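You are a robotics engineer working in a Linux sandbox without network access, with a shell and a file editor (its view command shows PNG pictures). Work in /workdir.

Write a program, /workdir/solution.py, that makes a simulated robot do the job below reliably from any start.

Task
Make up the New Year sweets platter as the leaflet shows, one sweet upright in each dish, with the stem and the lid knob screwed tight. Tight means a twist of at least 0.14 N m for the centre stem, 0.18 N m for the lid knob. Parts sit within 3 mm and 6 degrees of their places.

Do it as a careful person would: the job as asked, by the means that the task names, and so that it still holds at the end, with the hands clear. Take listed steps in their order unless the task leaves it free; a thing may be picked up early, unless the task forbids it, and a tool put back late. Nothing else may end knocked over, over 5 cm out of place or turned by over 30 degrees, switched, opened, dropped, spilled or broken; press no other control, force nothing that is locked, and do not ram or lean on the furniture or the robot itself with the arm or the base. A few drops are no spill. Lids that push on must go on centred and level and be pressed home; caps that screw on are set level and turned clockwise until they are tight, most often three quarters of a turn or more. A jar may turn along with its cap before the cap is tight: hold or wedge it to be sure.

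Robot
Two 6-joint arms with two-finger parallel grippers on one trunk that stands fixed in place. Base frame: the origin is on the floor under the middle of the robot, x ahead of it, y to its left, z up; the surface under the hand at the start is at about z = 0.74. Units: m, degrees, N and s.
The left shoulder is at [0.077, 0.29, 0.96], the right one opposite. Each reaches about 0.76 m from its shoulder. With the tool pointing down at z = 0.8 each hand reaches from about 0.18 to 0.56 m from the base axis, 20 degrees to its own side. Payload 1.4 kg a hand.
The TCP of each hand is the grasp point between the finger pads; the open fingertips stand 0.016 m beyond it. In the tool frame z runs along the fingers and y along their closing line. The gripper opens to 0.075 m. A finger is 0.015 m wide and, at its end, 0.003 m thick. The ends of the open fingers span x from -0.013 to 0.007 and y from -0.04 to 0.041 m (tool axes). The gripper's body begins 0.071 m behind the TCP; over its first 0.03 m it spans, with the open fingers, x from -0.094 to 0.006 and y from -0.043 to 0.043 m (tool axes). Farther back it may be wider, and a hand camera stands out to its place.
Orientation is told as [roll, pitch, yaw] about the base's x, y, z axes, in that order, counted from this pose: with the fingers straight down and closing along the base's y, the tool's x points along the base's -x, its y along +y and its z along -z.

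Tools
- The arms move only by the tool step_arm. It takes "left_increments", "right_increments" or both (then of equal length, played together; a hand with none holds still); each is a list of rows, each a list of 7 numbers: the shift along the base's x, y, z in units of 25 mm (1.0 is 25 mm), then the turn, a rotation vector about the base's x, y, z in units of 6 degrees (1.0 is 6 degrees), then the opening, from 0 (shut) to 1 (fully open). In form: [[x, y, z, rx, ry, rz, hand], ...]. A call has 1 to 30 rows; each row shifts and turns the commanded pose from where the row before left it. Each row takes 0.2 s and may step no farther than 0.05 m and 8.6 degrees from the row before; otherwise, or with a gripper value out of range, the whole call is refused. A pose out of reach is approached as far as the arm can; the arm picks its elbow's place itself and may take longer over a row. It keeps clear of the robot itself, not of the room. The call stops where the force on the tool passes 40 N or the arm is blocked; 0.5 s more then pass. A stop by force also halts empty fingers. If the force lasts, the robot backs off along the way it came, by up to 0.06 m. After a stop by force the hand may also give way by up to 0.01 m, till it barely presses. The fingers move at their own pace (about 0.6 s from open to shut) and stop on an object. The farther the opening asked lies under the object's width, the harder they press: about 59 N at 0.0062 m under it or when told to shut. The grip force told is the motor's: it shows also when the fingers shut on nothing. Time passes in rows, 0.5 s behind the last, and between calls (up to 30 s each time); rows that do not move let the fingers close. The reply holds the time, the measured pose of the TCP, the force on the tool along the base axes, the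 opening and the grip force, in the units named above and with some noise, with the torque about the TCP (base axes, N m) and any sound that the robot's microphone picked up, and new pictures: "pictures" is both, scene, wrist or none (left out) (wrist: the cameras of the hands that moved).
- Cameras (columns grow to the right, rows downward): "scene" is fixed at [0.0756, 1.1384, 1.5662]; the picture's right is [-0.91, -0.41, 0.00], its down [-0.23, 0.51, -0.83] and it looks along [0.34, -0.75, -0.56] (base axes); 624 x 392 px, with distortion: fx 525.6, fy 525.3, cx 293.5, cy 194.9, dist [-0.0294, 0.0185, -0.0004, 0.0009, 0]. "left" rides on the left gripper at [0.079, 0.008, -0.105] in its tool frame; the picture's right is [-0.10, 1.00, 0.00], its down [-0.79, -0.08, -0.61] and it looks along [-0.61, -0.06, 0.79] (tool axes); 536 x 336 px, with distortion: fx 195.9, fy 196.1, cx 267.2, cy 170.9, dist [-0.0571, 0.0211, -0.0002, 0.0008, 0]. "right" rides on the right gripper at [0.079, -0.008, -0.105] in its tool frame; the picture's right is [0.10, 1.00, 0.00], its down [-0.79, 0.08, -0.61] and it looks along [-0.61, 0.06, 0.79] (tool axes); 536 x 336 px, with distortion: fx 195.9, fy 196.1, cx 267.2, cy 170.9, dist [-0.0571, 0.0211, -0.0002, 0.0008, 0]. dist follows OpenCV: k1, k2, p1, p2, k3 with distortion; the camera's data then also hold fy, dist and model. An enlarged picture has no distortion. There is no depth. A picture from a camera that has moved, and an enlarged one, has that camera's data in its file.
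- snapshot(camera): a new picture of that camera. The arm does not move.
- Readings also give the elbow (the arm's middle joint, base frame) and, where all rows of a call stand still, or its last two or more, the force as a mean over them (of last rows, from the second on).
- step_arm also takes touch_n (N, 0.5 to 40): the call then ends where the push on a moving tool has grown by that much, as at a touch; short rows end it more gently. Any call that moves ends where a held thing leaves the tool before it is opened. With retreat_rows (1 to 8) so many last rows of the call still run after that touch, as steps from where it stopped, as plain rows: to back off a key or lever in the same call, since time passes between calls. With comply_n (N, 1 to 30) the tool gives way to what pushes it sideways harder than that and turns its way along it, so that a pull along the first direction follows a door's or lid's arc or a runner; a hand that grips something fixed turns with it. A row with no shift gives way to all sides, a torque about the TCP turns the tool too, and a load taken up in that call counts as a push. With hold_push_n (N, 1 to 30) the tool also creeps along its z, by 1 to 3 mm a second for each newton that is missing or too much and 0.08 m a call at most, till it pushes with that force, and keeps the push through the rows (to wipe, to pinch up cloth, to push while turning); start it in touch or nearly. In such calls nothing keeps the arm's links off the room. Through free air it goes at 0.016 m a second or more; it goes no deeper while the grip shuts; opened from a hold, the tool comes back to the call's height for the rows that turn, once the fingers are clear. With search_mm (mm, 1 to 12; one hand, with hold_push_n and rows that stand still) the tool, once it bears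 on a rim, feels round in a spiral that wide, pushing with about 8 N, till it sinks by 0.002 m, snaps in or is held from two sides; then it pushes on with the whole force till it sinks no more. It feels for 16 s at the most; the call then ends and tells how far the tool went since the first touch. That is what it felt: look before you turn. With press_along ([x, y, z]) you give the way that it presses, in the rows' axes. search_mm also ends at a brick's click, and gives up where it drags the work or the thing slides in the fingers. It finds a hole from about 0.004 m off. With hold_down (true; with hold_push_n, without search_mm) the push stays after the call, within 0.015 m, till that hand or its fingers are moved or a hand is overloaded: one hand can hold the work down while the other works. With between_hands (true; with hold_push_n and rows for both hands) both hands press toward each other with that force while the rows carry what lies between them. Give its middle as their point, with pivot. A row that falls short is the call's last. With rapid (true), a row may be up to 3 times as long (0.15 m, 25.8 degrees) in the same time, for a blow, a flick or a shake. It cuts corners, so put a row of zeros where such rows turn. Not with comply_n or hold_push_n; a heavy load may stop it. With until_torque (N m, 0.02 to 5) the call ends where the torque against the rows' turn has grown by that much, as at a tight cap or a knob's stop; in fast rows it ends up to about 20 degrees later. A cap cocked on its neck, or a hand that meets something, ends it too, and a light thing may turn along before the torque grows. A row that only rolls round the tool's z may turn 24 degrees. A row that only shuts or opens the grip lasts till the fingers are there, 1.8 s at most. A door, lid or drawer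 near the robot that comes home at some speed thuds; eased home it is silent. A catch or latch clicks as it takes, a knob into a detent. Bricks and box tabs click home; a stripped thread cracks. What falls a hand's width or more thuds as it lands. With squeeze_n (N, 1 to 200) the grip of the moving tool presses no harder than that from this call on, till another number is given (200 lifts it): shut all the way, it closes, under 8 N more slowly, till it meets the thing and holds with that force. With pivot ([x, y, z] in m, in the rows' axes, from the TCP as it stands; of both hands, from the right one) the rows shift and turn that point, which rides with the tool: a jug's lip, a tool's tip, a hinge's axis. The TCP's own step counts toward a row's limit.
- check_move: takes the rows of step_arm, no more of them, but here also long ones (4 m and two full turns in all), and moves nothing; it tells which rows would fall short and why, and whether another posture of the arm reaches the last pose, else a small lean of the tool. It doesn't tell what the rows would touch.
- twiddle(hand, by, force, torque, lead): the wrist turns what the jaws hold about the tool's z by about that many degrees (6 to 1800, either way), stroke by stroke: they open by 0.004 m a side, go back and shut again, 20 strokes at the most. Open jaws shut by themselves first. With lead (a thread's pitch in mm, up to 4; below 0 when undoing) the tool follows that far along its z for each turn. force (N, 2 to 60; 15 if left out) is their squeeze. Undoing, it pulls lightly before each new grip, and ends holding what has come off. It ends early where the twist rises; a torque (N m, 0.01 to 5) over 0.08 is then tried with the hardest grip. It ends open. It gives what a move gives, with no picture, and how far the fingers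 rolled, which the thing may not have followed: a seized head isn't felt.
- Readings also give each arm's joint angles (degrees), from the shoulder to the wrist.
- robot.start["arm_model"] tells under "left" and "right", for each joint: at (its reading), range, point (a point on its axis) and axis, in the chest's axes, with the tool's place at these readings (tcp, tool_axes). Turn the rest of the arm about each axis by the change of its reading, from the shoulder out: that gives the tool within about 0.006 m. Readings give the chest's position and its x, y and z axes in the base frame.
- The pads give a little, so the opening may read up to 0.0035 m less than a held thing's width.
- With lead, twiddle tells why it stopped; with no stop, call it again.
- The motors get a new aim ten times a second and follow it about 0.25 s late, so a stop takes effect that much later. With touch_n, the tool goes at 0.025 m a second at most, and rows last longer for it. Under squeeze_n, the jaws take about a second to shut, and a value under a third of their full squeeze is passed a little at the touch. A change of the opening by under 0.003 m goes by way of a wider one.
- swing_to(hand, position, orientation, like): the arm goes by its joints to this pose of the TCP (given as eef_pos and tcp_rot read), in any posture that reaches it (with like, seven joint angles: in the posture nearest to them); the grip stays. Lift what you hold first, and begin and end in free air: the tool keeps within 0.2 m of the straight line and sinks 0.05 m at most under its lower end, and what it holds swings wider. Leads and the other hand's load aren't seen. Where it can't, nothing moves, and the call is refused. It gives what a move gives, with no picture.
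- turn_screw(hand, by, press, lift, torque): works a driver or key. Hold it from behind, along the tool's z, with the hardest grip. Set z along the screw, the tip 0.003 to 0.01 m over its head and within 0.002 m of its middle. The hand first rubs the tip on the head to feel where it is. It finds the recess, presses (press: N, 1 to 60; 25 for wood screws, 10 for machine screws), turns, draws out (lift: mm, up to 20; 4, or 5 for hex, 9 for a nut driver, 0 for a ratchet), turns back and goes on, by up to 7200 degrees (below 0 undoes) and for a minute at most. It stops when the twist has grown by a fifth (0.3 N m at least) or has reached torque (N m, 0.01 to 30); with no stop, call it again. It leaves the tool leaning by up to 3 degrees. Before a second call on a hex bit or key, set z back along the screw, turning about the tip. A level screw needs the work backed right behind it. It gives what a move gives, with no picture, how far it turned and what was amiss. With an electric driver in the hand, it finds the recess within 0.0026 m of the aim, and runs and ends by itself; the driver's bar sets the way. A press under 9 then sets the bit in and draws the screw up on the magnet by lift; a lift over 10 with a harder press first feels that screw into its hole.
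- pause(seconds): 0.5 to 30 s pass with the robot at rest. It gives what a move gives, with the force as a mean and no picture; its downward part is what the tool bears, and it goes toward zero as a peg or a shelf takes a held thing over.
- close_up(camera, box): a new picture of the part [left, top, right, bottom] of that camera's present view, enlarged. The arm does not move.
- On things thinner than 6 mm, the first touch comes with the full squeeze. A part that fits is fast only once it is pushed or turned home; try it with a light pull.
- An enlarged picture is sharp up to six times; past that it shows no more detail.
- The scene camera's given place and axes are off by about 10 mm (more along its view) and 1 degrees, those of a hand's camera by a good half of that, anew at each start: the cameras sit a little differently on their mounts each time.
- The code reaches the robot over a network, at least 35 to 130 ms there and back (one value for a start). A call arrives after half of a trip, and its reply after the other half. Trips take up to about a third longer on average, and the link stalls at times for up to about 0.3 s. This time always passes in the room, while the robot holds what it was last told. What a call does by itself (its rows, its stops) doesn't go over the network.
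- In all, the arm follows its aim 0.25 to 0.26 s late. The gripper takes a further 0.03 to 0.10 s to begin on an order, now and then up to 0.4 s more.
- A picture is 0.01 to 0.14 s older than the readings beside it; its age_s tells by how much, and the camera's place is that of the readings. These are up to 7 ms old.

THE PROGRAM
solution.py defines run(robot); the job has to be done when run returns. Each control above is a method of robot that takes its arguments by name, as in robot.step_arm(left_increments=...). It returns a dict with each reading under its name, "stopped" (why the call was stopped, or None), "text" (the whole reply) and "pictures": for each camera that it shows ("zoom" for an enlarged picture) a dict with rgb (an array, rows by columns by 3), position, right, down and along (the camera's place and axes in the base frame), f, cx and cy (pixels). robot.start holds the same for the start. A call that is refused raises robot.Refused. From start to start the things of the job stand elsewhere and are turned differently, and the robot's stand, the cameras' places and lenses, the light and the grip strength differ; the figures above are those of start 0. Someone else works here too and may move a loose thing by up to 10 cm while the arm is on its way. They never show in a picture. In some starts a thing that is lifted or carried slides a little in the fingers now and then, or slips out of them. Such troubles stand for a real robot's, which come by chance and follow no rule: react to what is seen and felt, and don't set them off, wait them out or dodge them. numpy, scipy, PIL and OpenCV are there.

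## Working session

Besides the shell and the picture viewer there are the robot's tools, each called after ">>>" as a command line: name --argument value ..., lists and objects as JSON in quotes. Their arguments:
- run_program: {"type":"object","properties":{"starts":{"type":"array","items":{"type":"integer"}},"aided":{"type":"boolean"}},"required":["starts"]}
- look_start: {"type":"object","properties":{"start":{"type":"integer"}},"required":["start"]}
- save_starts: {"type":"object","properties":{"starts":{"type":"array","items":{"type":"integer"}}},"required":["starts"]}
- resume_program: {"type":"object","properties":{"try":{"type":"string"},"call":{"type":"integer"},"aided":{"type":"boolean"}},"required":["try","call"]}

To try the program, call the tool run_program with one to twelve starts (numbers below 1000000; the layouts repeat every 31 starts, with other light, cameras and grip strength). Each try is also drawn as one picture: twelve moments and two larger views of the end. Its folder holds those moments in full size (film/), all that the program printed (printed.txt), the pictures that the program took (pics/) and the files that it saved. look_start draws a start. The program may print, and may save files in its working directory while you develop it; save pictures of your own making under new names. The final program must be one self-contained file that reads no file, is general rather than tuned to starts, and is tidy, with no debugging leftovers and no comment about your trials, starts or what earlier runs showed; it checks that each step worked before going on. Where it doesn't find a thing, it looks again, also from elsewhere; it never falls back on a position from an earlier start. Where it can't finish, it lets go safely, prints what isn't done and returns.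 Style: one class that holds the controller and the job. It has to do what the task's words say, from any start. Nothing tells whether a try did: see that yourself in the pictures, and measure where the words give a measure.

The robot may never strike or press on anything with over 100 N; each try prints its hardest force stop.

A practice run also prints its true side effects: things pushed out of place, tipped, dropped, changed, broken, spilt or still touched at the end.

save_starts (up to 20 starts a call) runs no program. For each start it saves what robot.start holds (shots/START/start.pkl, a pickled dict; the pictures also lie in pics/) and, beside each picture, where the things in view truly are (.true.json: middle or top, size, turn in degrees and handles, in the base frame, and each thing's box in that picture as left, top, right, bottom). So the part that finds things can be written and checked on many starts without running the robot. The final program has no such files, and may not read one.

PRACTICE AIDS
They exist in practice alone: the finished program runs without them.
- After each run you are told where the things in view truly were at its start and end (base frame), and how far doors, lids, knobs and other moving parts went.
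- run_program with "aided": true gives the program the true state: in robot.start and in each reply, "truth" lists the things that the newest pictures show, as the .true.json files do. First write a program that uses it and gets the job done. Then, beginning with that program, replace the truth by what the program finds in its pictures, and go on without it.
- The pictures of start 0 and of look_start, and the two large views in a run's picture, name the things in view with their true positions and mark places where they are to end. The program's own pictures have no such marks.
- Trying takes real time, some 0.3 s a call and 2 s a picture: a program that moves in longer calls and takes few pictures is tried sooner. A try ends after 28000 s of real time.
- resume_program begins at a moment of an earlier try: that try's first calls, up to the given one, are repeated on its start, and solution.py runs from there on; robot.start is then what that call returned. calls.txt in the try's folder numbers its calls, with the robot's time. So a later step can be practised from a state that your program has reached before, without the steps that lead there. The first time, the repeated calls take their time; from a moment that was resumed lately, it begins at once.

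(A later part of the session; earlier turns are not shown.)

```bash
cd /workdir && cat src/e_*.py | sed -n 720,980p
```

```text
        place = inverse(self.platter.T) @ move.goal
        thing.tried.append(move.key)
        self.pick(move)
        self.lift(arm, 0.025)
        self.put(arm, self.platter.T @ place if seat else move.goal, seat)
        if seat:
            self.check_seat(arm, thing, seat, place)

    def check_seat(self, arm, thing, seat, place):
        """Looks whether a thing sits in its place. A seat's walls or stud guide a thing more finely than the
        camera can tell; a sweet has no such guide, and is judged less finely each time that it is set anew."""
        thing.T = raised(self.platter.T @ place, seat.rest)
        self.look_after(self.look(arm), thing)
        miss = step_between(raised(self.platter.T @ place, seat.rest), thing.T)
        within, turn = (0.0017 + 0.0003 * thing.misfits, 5 + thing.misfits) if thing.kind in SWEETS else (0.0045, 4)
        if np.linalg.norm(miss[:2]) > within or miss[2] > 0.004 or np.linalg.norm(miss[3:]) > turn * DEG:
            thing.misfits += 1
            raise RuntimeError(f"the {KINDS[thing.kind].name} doesn't sit in its place")
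        play = np.array([1, 1, 0, 0, 0, 20]) * (0 if seat.rest else KINDS[thing.kind].leeway)
        thing.seated = inverse(self.platter.T) @ moved(self.platter.T @ place, np.clip(miss, -play, play))
        seat.thing, thing.done = thing, True

    def set_upright(self, thing):
        """Tips a fallen thing toward upright, or first lays it where there is room for that."""
        kind, ground = thing.kind, self.ground(0.006, thing)
        spots = self.free_spots(thing, thing.T[:2, 3], ground)

        def moves(take, lean, spots):
            goals = (laid(kind, lying(kind, [*xy, TABLE], yaw * DEG, lean * DEG))
                     for xy, yaw in product(spots, range(0, 360, 30)))
            found = filter(None, (self.joined(thing, take, self.stances(kind, T, ground, True, take)) for T in goals))
            return sorted(found, key=lambda move: move.strain + 4 * apart(move.source, move.goal))

        take = (self.stances(kind, thing.T, self.ground(0.003, thing), False)
                or self.stances(kind, thing.T, self.ground(0, thing), False))
        for lean in (0, 15, LEANS[kind][0], 105):
            for move in moves(take, lean, spots)[:40]:
                if lean < lean_of(thing.T) / DEG - 40 or lean < 20 or moves(
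                        self.stances(kind, move.goal, ground, False), max(15, lean - 100), [move.goal[:2, 3]]):
                    self.carry(move)
                    thing.lost = True
                    return
        if not self.make_way([thing]):
            raise LookupError(f"no grasp sets the fallen {KINDS[kind].name} upright")

    def hook(self, thing):
        """Draws a dish that lies out of reach nearer, with the shut fingers inside it."""
        ground, hand, ways = self.ground(0.002), hand_points(0), []
        tilts, rolls = range(20, 56, 5), (0, 70, -70, 90, -90, 105, -105)
        for arm, tilt, roll, back, aside in product(self.arms.values(), tilts, rolls,
                                                    (0, 0.008, 0.016), (0, 0.012, -0.012)):
            yaw = bearing(arm.side, thing.T)
            tip = pose(thing.T[:3, 3] + rz(yaw) @ [-back, aside, 0.013], tool_axes(yaw, tilt * DEG) @ rz(roll * DEG))
            strain = self.strain(arm, tip @ pose([0, 0, -0.016]), hand[hand[:, 2] < -0.035], ground)
            ways.append((strain + tilt / 30 + 30 * (back + abs(aside)), arm, tip @ pose([0, 0, -0.016])))
        strain, arm, stance = min(ways, key=lambda way: way[0])
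        if strain == np.inf or thing.kind not in DISHES:
            raise LookupError(f"no grasp takes the {KINDS[thing.kind].name} to its place")
        others, here = np.vstack([apply(t.T, body_points(t.kind)) for t in self.resting(thing)]), thing.T[:2, 3]
        pulls = {turn: -0.085 * rz(bearing(arm.side, thing.T) + turn * DEG)[:, 0] for turn in range(-50, 51, 10)}
        gaps = {turn: distance_to_track(others, here, here + 0.7 * pull[:2]).min() for turn, pull in pulls.items()}
        pull = pulls[max(pulls, key=lambda turn: min(0.06, gaps[turn]) - abs(turn) / 5000)]
        arm.opening, stance = 0, inverse(thing.T) @ stance
        self.approach(arm, thing, stance)
        self.glide(arm, thing.T @ stance, 0.007)
        self.glide(arm, pose(pull) @ thing.T @ stance, 0.007)
        self.glide(arm, pose(HOVER * UP - 0.2 * pull) @ self.tool(arm), 0.008)
        thing.T, thing.lost = pose(0.7 * pull) @ thing.T, True

    def draw_platter(self):
        """One step toward having the platter where both hands work well on it. Tells whether it is there."""
        platter, start, ways = self.platter, self.platter.T[:2, 3], []
        bodies = [(t, apply(t.T, body_points(t.kind))) for t in self.resting(platter)]
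        for xy in np.mgrid[0.38:0.62:0.01, -0.1:0.2:0.01].reshape(2, -1).T:
            if cv2.pointPolygonTest(self.table, tuple(xy), True) > 0.085:
                blocking = [t for t, points in bodies if distance_to_track(points, start, xy).min()
                            < min(PLATTER_RADIUS + 0.012, distance_to_track(points, start, start).min() - 0.002)]
                if all(t.kind in SMALL for t in blocking):
                    ways.append((np.linalg.norm((xy - PLATTER_HANDY) * [1, 0.6]) + 0.008 * len(blocking), xy, blocking))
        cost, xy, blocking = min(ways, key=lambda way: way[0], default=(np.inf, start, []))
        if np.linalg.norm((start - PLATTER_HANDY) * [1, 0.6]) < cost + 0.025:
            return True
        if blocking:
            track = height_map([SimpleNamespace(kind="lid", T=standing(at)) for at in np.linspace(start, xy, 4)], 0.012)
            move = next(filter(None, (self.way_aside(thing, track) for thing in blocking)), None)
            if not move:
                return True
            self.carry(move)
        else:
            self.drag(standing(xy, heading(platter.T)))
        return False

    def make_way(self, things):
        """Sets aside a loose thing that alone keeps the hands from one of these. Tells whether there was one."""
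        for thing, other in product(things, self.resting(self.platter)):
            if other is not thing and not other.done and apart(thing.T, other.T) < KINDS[other.kind].radius + 0.12:
                before, after = (self.stances(thing.kind, thing.T, self.ground(0.003, thing, gone), False)
                                 for gone in (None, other))
                here = SimpleNamespace(kind="lid", T=standing(thing.T[:2, 3]))
                move = after and not before and self.way_aside(other, height_map([here], 0.002))
                if move:
                    self.carry(move)
                    return True
        return False

    def way_aside(self, thing, barred):
        """The easiest move of a thing to a free spot outside the barred ground, if there is any."""
        ground = np.maximum(self.ground(0.005, thing), barred)
        take = self.stances(thing.kind, thing.T, self.ground(0.003, thing), False)
        moves = [self.joined(thing, take, self.stances(thing.kind, standing(xy), ground, True, take))
                 for xy in self.free_spots(thing, thing.T[:2, 3], ground)]
        return min(filter(None, moves), key=lambda move: move.strain + 4 * apart(move.source, move.goal), default=None)

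    def drag(self, goal):
        """Slides the platter by the part of its rim that goes ahead."""
        platter, ground = self.platter, self.ground(0.002, self.platter)
        takes, ahead = self.stances("platter", platter.T, ground, False), unit(goal[:3, 3] - platter.T[:3, 3])
        leaves = self.stances("platter", goal, ground, True, takes)
        leaves = {key: (strain - 30 * (goal[:3, :3] @ GRASPS["platter"][key[1]].tool[:3, 3]) @ ahead, T)
                  for key, (strain, T) in leaves.items()}
        move = self.joined(platter, takes, leaves)
        if not move:
            raise LookupError("the platter's rim is out of reach")
        self.pick(move)
        self.glide(move.arm, goal @ inverse(move.arm.held), 0.006)
        self.release(move.arm, goal)
        self.regain_platter(self.look(move.arm))

    # ------------------------------------------------------------ screwing

    def screw_down(self, thing):
        """Turns the stem or the knob clockwise, stroke by stroke, until it is tight."""
        grasp, ground = SCREW_GRASPS[thing.kind], self.ground(0.002, thing)

        def stance(angle):
            axis = apply(self.platter.T, thing.seated[:3, 3])
            return pose(axis, rz(bearing(arm.side, self.platter.T) + angle)) @ grasp.tool

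        strains = {}
        for arm in self.arms.values():
            strains[arm.side] = max(self.strain(arm, stance(a), grasp.hands[0], ground) for a in (-STROKE, 0, STROKE))
        arm = self.arms[min(strains, key=strains.get)]
        if strains[arm.side] == np.inf:
            raise LookupError(f"the {KINDS[thing.kind].name} is out of reach")
        arm.opening = grasp.openings[0]
        self.travel(arm, self.tool(arm, self.over(arm, stance(0), PAD, HOVER)))
        self.look_after(self.look(arm), self.platter)
        self.align(arm, stance(0), PAD, HOVER)
        self.descend(arm, stance(0), self.platter)
        back, on = np.linspace(-STROKE, STROKE, 11)[1:], np.linspace(STROKE, -STROKE, 17)[1:]
        for _ in range(24):
            self.ease(arm)
            now = heading(self.tool(arm) @ inverse(stance(0)))
            self.follow(arm, self.wrist_path(arm, [stance(a) for a in back[back > min(now, 0.9 * STROKE)]]))
            self.trim(arm, TCP, stance(STROKE)[:3, 3], 0.0028, 1, [3, 4])
            self.trim(arm, TCP, stance(STROKE)[:3, 3], 0.0013, 3, [4])
            self.trim(arm, TCP, stance(STROKE)[:3, 3], 0.0013, 4, [3])
            self.clasp(arm, thing, grasp.squeeze)
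            aims = self.leading(arm, self.wrist_path(arm, [stance(a) for a in on]))
            stiff = self.send(arm, aims + pushing(arm.side, arm.q, -3 * UP), True, until_torque=0.13)
            if stiff and self.tighten(arm, thing, stance):
                break
            self.grip(arm, grasp.openings[1])
        else:
            raise RuntimeError(f"the {KINDS[thing.kind].name} doesn't get tight")
        self.grip(arm, grasp.openings[0])
        self.lift(arm, HOVER)
        self.look_after(self.look(arm), thing)
        thing.tight = True

    def clasp(self, arm, thing, squeeze):
        self.grip(arm, 0, squeeze)
        if not -0.003 < arm.width - SCREW_GRASPS[thing.kind].width < 0.002:
            raise RuntimeError(f"the fingers missed the {KINDS[thing.kind].name}")

    def tighten(self, arm, thing, stance):
        """Turns on in steps with a hard grip, pressing so that the platter stays. Tells whether it got tight."""
        self.clasp(arm, thing, 50)
        now, turn = heading(self.tool(arm) @ inverse(stance(0))), 0
        path = self.wrist_path(arm, [stance(now - a * DEG) for a in np.arange(0, 36, 0.5)])
        path += pushing(arm.side, arm.q, -8 * UP)
        while turn < len(path):
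            self.send(arm, [path[turn]] * 2)
            if turn and arm.twist > TWISTS[thing.kind]:
                return True
            turn += int(np.clip(16 * (TWISTS[thing.kind] - arm.twist), 0, 5)) + 1
        return False

    # ------------------------------------------------------------ the whole

    def advance(self, kind):
        """One step toward having all things of this kind in their places. Tells whether they are."""
        things = [t for t in self.things if t.kind == kind]
        waiting = [t for t in things if not t.done]
        if waiting:
            move = self.next_move(waiting)
            if move:
                self.carry(move)
            elif not self.make_way(waiting):
                self.hook(min(waiting, key=lambda t: t.T[0, 3]))
        elif kind in TWISTS and not things[0].tight:
            self.screw_down(things[0])
        else:
            return True

    def recover(self):
        """Gets the hands empty and clear after a mishap. What they still hold goes back where it came from."""
        for arm in self.arms.values():
            thing = arm.thing
            if thing and thing is not self.platter and arm.width > 0.5 * arm.move.grasp.width:
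                self.put(arm, arm.move.source)
            elif not arm.parked:
                self.grip(arm, min(0.075, max(arm.opening, arm.width + 0.012)))
                if thing:
                    place = (self.tool(arm) @ arm.held)[:3, 3]
                    level = heights(height_map(self.resting(), 0.005), place)
                    thing.T, thing.lost, arm.thing = pose([*place[:2], level]), True, None
                self.lift(arm, np.clip(TABLE + 0.14 - self.tool(arm)[2, 3], 0, HOVER))

    def persist(self, step, *arguments):
        """Repeats a step until it tells that it is through, mending mishaps on the way."""
        mishaps, shaken = 0, False
        for _ in range(40):
            try:
                if shaken:
                    self.recover()
                shaken = False
                if self.table is not None:
                    self.find_lost()
                fallen = [t for t in self.resting() if t.kind in SMALL and lean_of(t.T) > 12 * DEG]
                if fallen:
                    self.set_upright(fallen[0])
                elif step(*arguments):
                    return
            except RuntimeError as mishap:
                print(f"Trying again: {mishap}.")
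                mishaps, shaken = mishaps + 1, True
                if mishaps > 10:
                    break
        raise LookupError("too many tries failed")

    def work(self):
        try:
            self.persist(self.survey)
            self.persist(self.draw_platter)
            for kind in ORDER:
                self.persist(self.advance, kind)
        except (LookupError, self.robot.Refused) as reason:
            print(f"Giving up: {reason}.")
        try:
            self.recover()
            for arm in self.arms.values():
                self.park(arm)
        except (RuntimeError, self.robot.Refused) as reason:
            print(f"The hands are not parked: {reason}.")
        undone = [KINDS[t.kind].name for t in self.things[1:] if not t.done or (t.kind in TWISTS and not t.tight)]
        print("Not done: " + ", ".join(undone) + "." if undone else "The platter is made up.")


def run(robot):
    Job(robot).work()
```

View /workdir/tmp/v.png

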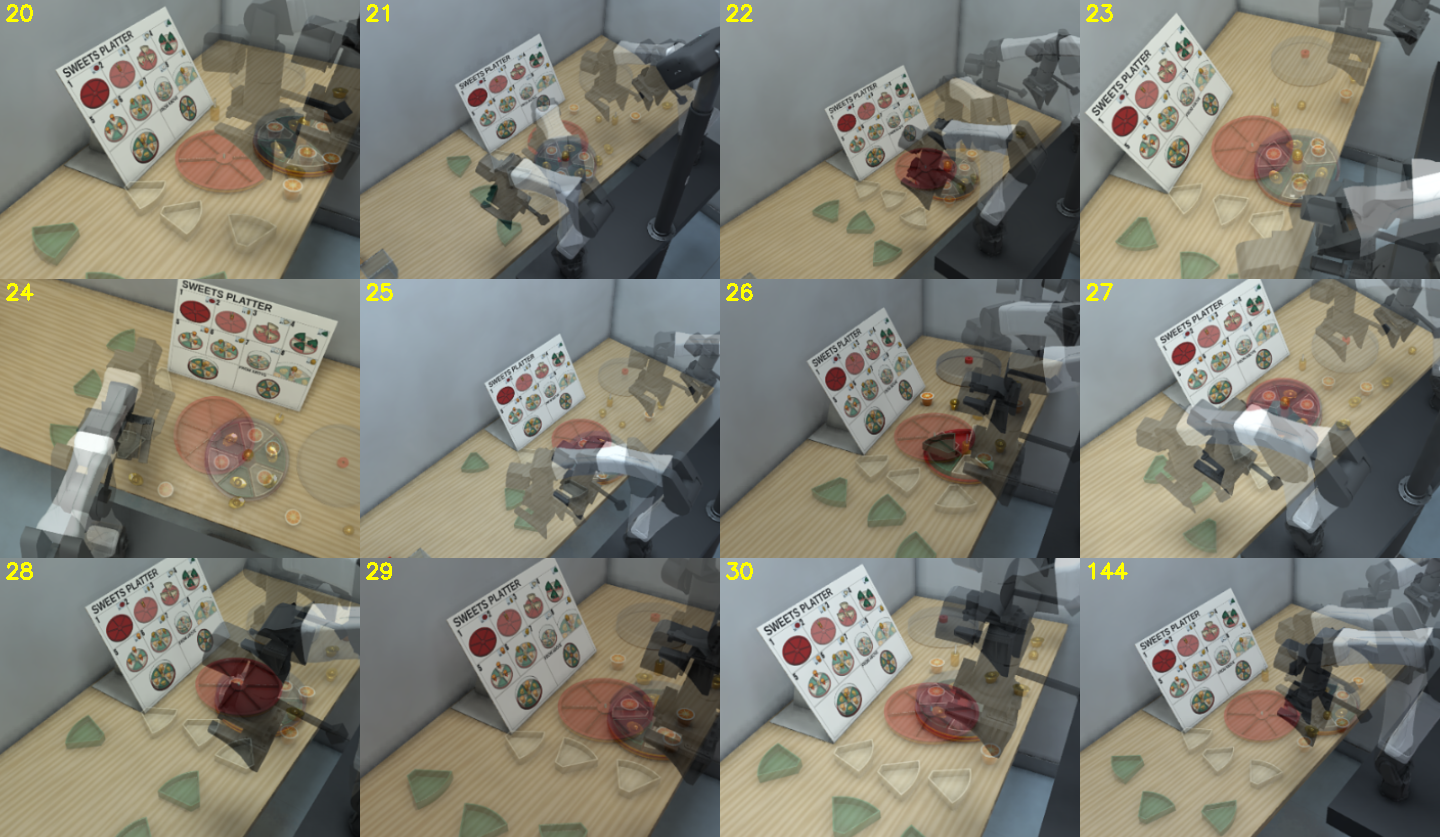

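```bash
cd /workdir && ls runs/026_start26/pics | grep png | sed -n 1,12p; ls runs/026_start26/pics | grep -c png; cat runs/026_start26/pics/$(ls runs/026_start26/pics | grep json | sed -n 40p); echo; python3 - <<'EOF'
import glob,re
calls=[l.split() for l in open('runs/026_start26/calls.txt')]
pics=sorted(glob.glob('runs/026_start26/pics/*.png'))
pc=[c for c in calls if c[-1] in('snapshot','close_up')]
print(len(pc),len(pics))
print(pics[:8],pics[-3:])
EOF
cat dev/replay.py; cat dev/resume.py; cat dev/build.py
```

```text
000_left.png
000_right.png
000_scene.png
007_zoom.png
008_left.png
012_left.png
016_left.png
019_left.png
023_left.png
026_zoom.png
027_left.png
032_left.png
531
{"position": [0.355, -0.1164, 0.8792], "right": [-0.3089, 0.9496, -0.0546], "down": [0.4703, 0.2023, 0.859], "along": [0.8267, 0.2397, -0.5091], "f": 484.0, "cx": 125.9, "cy": 194.8, "age_s": 0.1}
528 531
['runs/026_start26/pics/000_left.png', 'runs/026_start26/pics/000_right.png', 'runs/026_start26/pics/000_scene.png', 'runs/026_start26/pics/007_zoom.png', 'runs/026_start26/pics/008_left.png', 'runs/026_start26/pics/012_left.png', 'runs/026_start26/pics/016_left.png', 'runs/026_start26/pics/019_left.png'] ['runs/026_start26/pics/996_right.png', 'runs/026_start26/pics/997_zoom.png', 'runs/026_start26/pics/999_right.png']
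"""replay(run) re-runs a try's own solution.py on its log; returns records of every measure() call (cached in the run folder)."""
import sys,os,pickle,glob,io,contextlib,copy
import numpy as np,cv2
from types import SimpleNamespace
import functools
@functools.lru_cache(None)
def files(run):
    L=pickle.load(open(f'/workdir/runs/{run}/log.pkl','rb'))['log'];ns=[(n+1,c) for n,l in enumerate(L) for c in l[2].get('pictures') or {}]
    fs=sorted((f for f in glob.glob(f'/workdir/runs/{run}/pics/*.png') if '/000_' not in f),key=lambda f:int(os.path.basename(f).split('_')[0]))
    assert len(ns)==len(fs),(len(ns),len(fs));return dict(zip(ns,fs))
def picture(run,n,cam): return cv2.imread(files(run)[n,cam])[...,::-1].copy()
class Done(BaseException): pass
def replay(run,again=False):
    cache=f'/workdir/runs/{run}/replay.pkl'
    if os.path.exists(cache) and not again: return pickle.load(open(cache,'rb'))
    D=pickle.load(open(f'/workdir/runs/{run}/log.pkl','rb'))
    class R:
        class Refused(Exception): pass
        start=D['start'];n=0
        def __getattr__(s,name):
            def call(**k):
                if s.n>=len(D['log']): raise Done()
                nm,_,r=D['log'][s.n];s.n+=1;assert nm==name,(s.n,nm,name)
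                return dict(r,pictures={c:dict(p,rgb=picture(run,s.n,c)) for c,p in (r.get('pictures') or {}).items()})
            return call
    G={'__name__':'sol'};exec(compile(open(f'/workdir/runs/{run}/solution.py').read(),'sol','exec'),G);r=R();J=G['Job'];rec=[];views={}
    look=J.look
    def look_(j,arm,*a,**k):
        v=look(j,arm,*a,**k);v.n=r.n;v.cam='zoom' if a or k else arm.side;v.width=arm.width;views[v.n]=v;v.holding=arm.thing and arm.thing.kind;v.held=arm.held;return v
    J.look=look_;meas=J.measure
    def meas_(j,view,thing,T,spread,reach,*a,**k):
        f=meas(j,view,thing,T,spread,reach,*a,**k)
        rec.append(SimpleNamespace(n=view.n,at=r.n,kind=thing.kind,number=thing.number,guess=T,spread=spread,T=f and f.T,match=f and f.match,shown=f and f.shown,C=view.T,tool=view.tool,parts=j.parts(thing),held=thing is view.arm.thing,caller=sys._getframe(1).f_code.co_name,
            others=[(t.kind,t.T) for t in j.resting(thing)],platter=j.platter.T));return f
    J.measure=meas_;cwd=os.getcwd();os.makedirs('/tmp/replay%d'%os.getpid(),exist_ok=True);os.chdir('/tmp/replay%d'%os.getpid())
    try:
        with contextlib.redirect_stdout(io.StringIO()): G['run'](r)
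    except Done: pass
    except Exception as e: print('replay ended by',repr(e))
    os.chdir(cwd)
    out=SimpleNamespace(run=run,rec=rec,views={n:SimpleNamespace(n=n,run=run,cam=v.cam,side=v.arm.side,T=v.T,tool=v.tool,bent=v.bent,width=v.width,focal=v.focal,centre=v.centre,dist=v.dist,holding=v.holding,held=v.held,truth=D['log'][n-1][2].get('truth')) for n,v in views.items()})
    pickle.dump(out,open(cache,'wb'));return out
if __name__=='__main__':
    for run in sys.argv[1:]: print(run,len(replay(run,True).rec))
"""resume.py RUN CALL: appends that checkpoint to solution.py (build first)."""
import sys,pickle,zlib,base64
S=pickle.load(open(f'/workdir/runs/{sys.argv[1]}/log.pkl','rb'))['states']
if len(sys.argv)<3: print({n:(s[0],s[1]) for n,s in S.items()})
else: open('/workdir/solution.py','a').write('\nSTATE=%r\n'%base64.b64encode(zlib.compress(pickle.dumps(S[int(sys.argv[2])]))))
"""build.py [final] [extra.py ...]"""
import sys,glob
src=''.join(open(f).read() for f in sorted(glob.glob('/workdir/src/[a-e]_*.py')))
if 'final' not in sys.argv:
    src+=open('/workdir/dev/spy.py').read()+''.join(open(f).read() for f in sys.argv[1:])
open('/workdir/solution.py','w').write(src)
```

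```bash
cd /workdir && cat > dev/sheet.py <<'EOF'
"""sheet.py RUN t0 t1 [step] [zoom]: contact sheet of a final-build try's pictures between robot times -> tmp/s.png"""
import sys,glob,os,cv2,numpy as np
run=sys.argv[1];t0,t1=float(sys.argv[2]),float(sys.argv[3]);step=int(sys.argv[4]) if len(sys.argv)>4 else 1
calls=[l.split() for l in open(f'/workdir/runs/{run}/calls.txt')];pc=[c for c in calls if c[-1] in('snapshot','close_up')]
fs=sorted((f for f in glob.glob(f'/workdir/runs/{run}/pics/*.png') if '/000_' not in f),key=lambda f:int(os.path.basename(f).split('_')[0]))
sel=[(c,f) for c,f in zip(pc,fs) if t0<=float(c[1])<=t1 and ('zoom' in sys.argv or 'zoom' not in f)][::step]
W,H=(400,250);ims=[]
for c,f in sel[:24]:
    im=cv2.imread(f);s=min(W/im.shape[1],H/im.shape[0]);im=cv2.resize(im,None,fx=s,fy=s,interpolation=cv2.INTER_AREA);o=np.zeros((H,W,3),np.uint8);o[:im.shape[0],:im.shape[1]]=im[:H,:W]
    cv2.putText(o,f'{c[0]} {c[1]}s {os.path.basename(f)[:-4]}',(4,14),0,.45,(0,255,255),1);ims.append(o)
print(len(sel));ims+=[ims[0]*0]*(-len(ims)%4);cv2.imwrite('/workdir/tmp/s.png',np.vstack([np.hstack(ims[k:k+4]) for k in range(0,len(ims),4)]))
EOF
python3 dev/sheet.py 026_start26 850 1130 1
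```

```text
22
```

View /workdir/tmp/s.png

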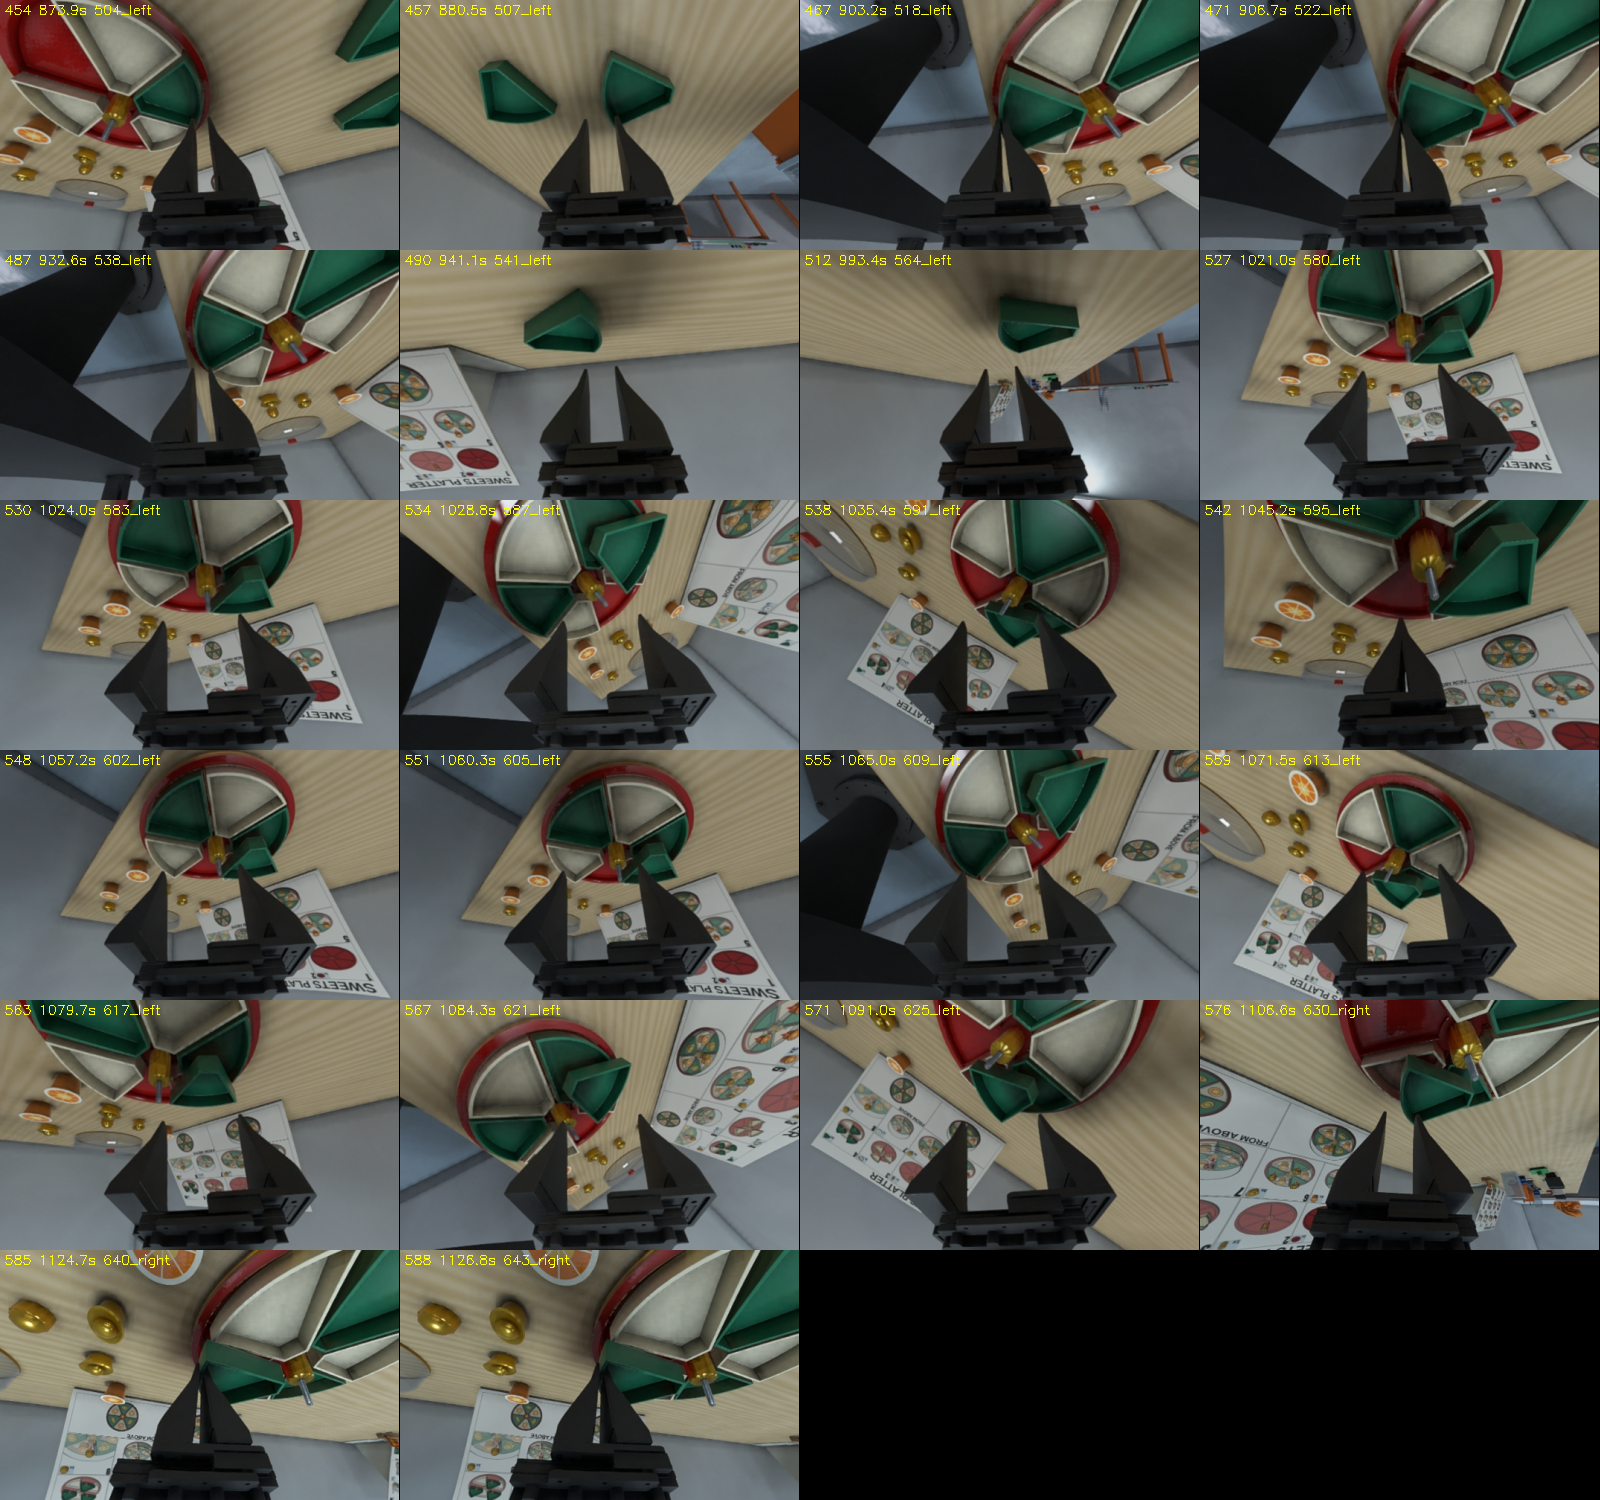

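```bash
cd /workdir && python3 dev/sheet.py 026_start26 1100 1250 1 zoom
```

```text
29
```

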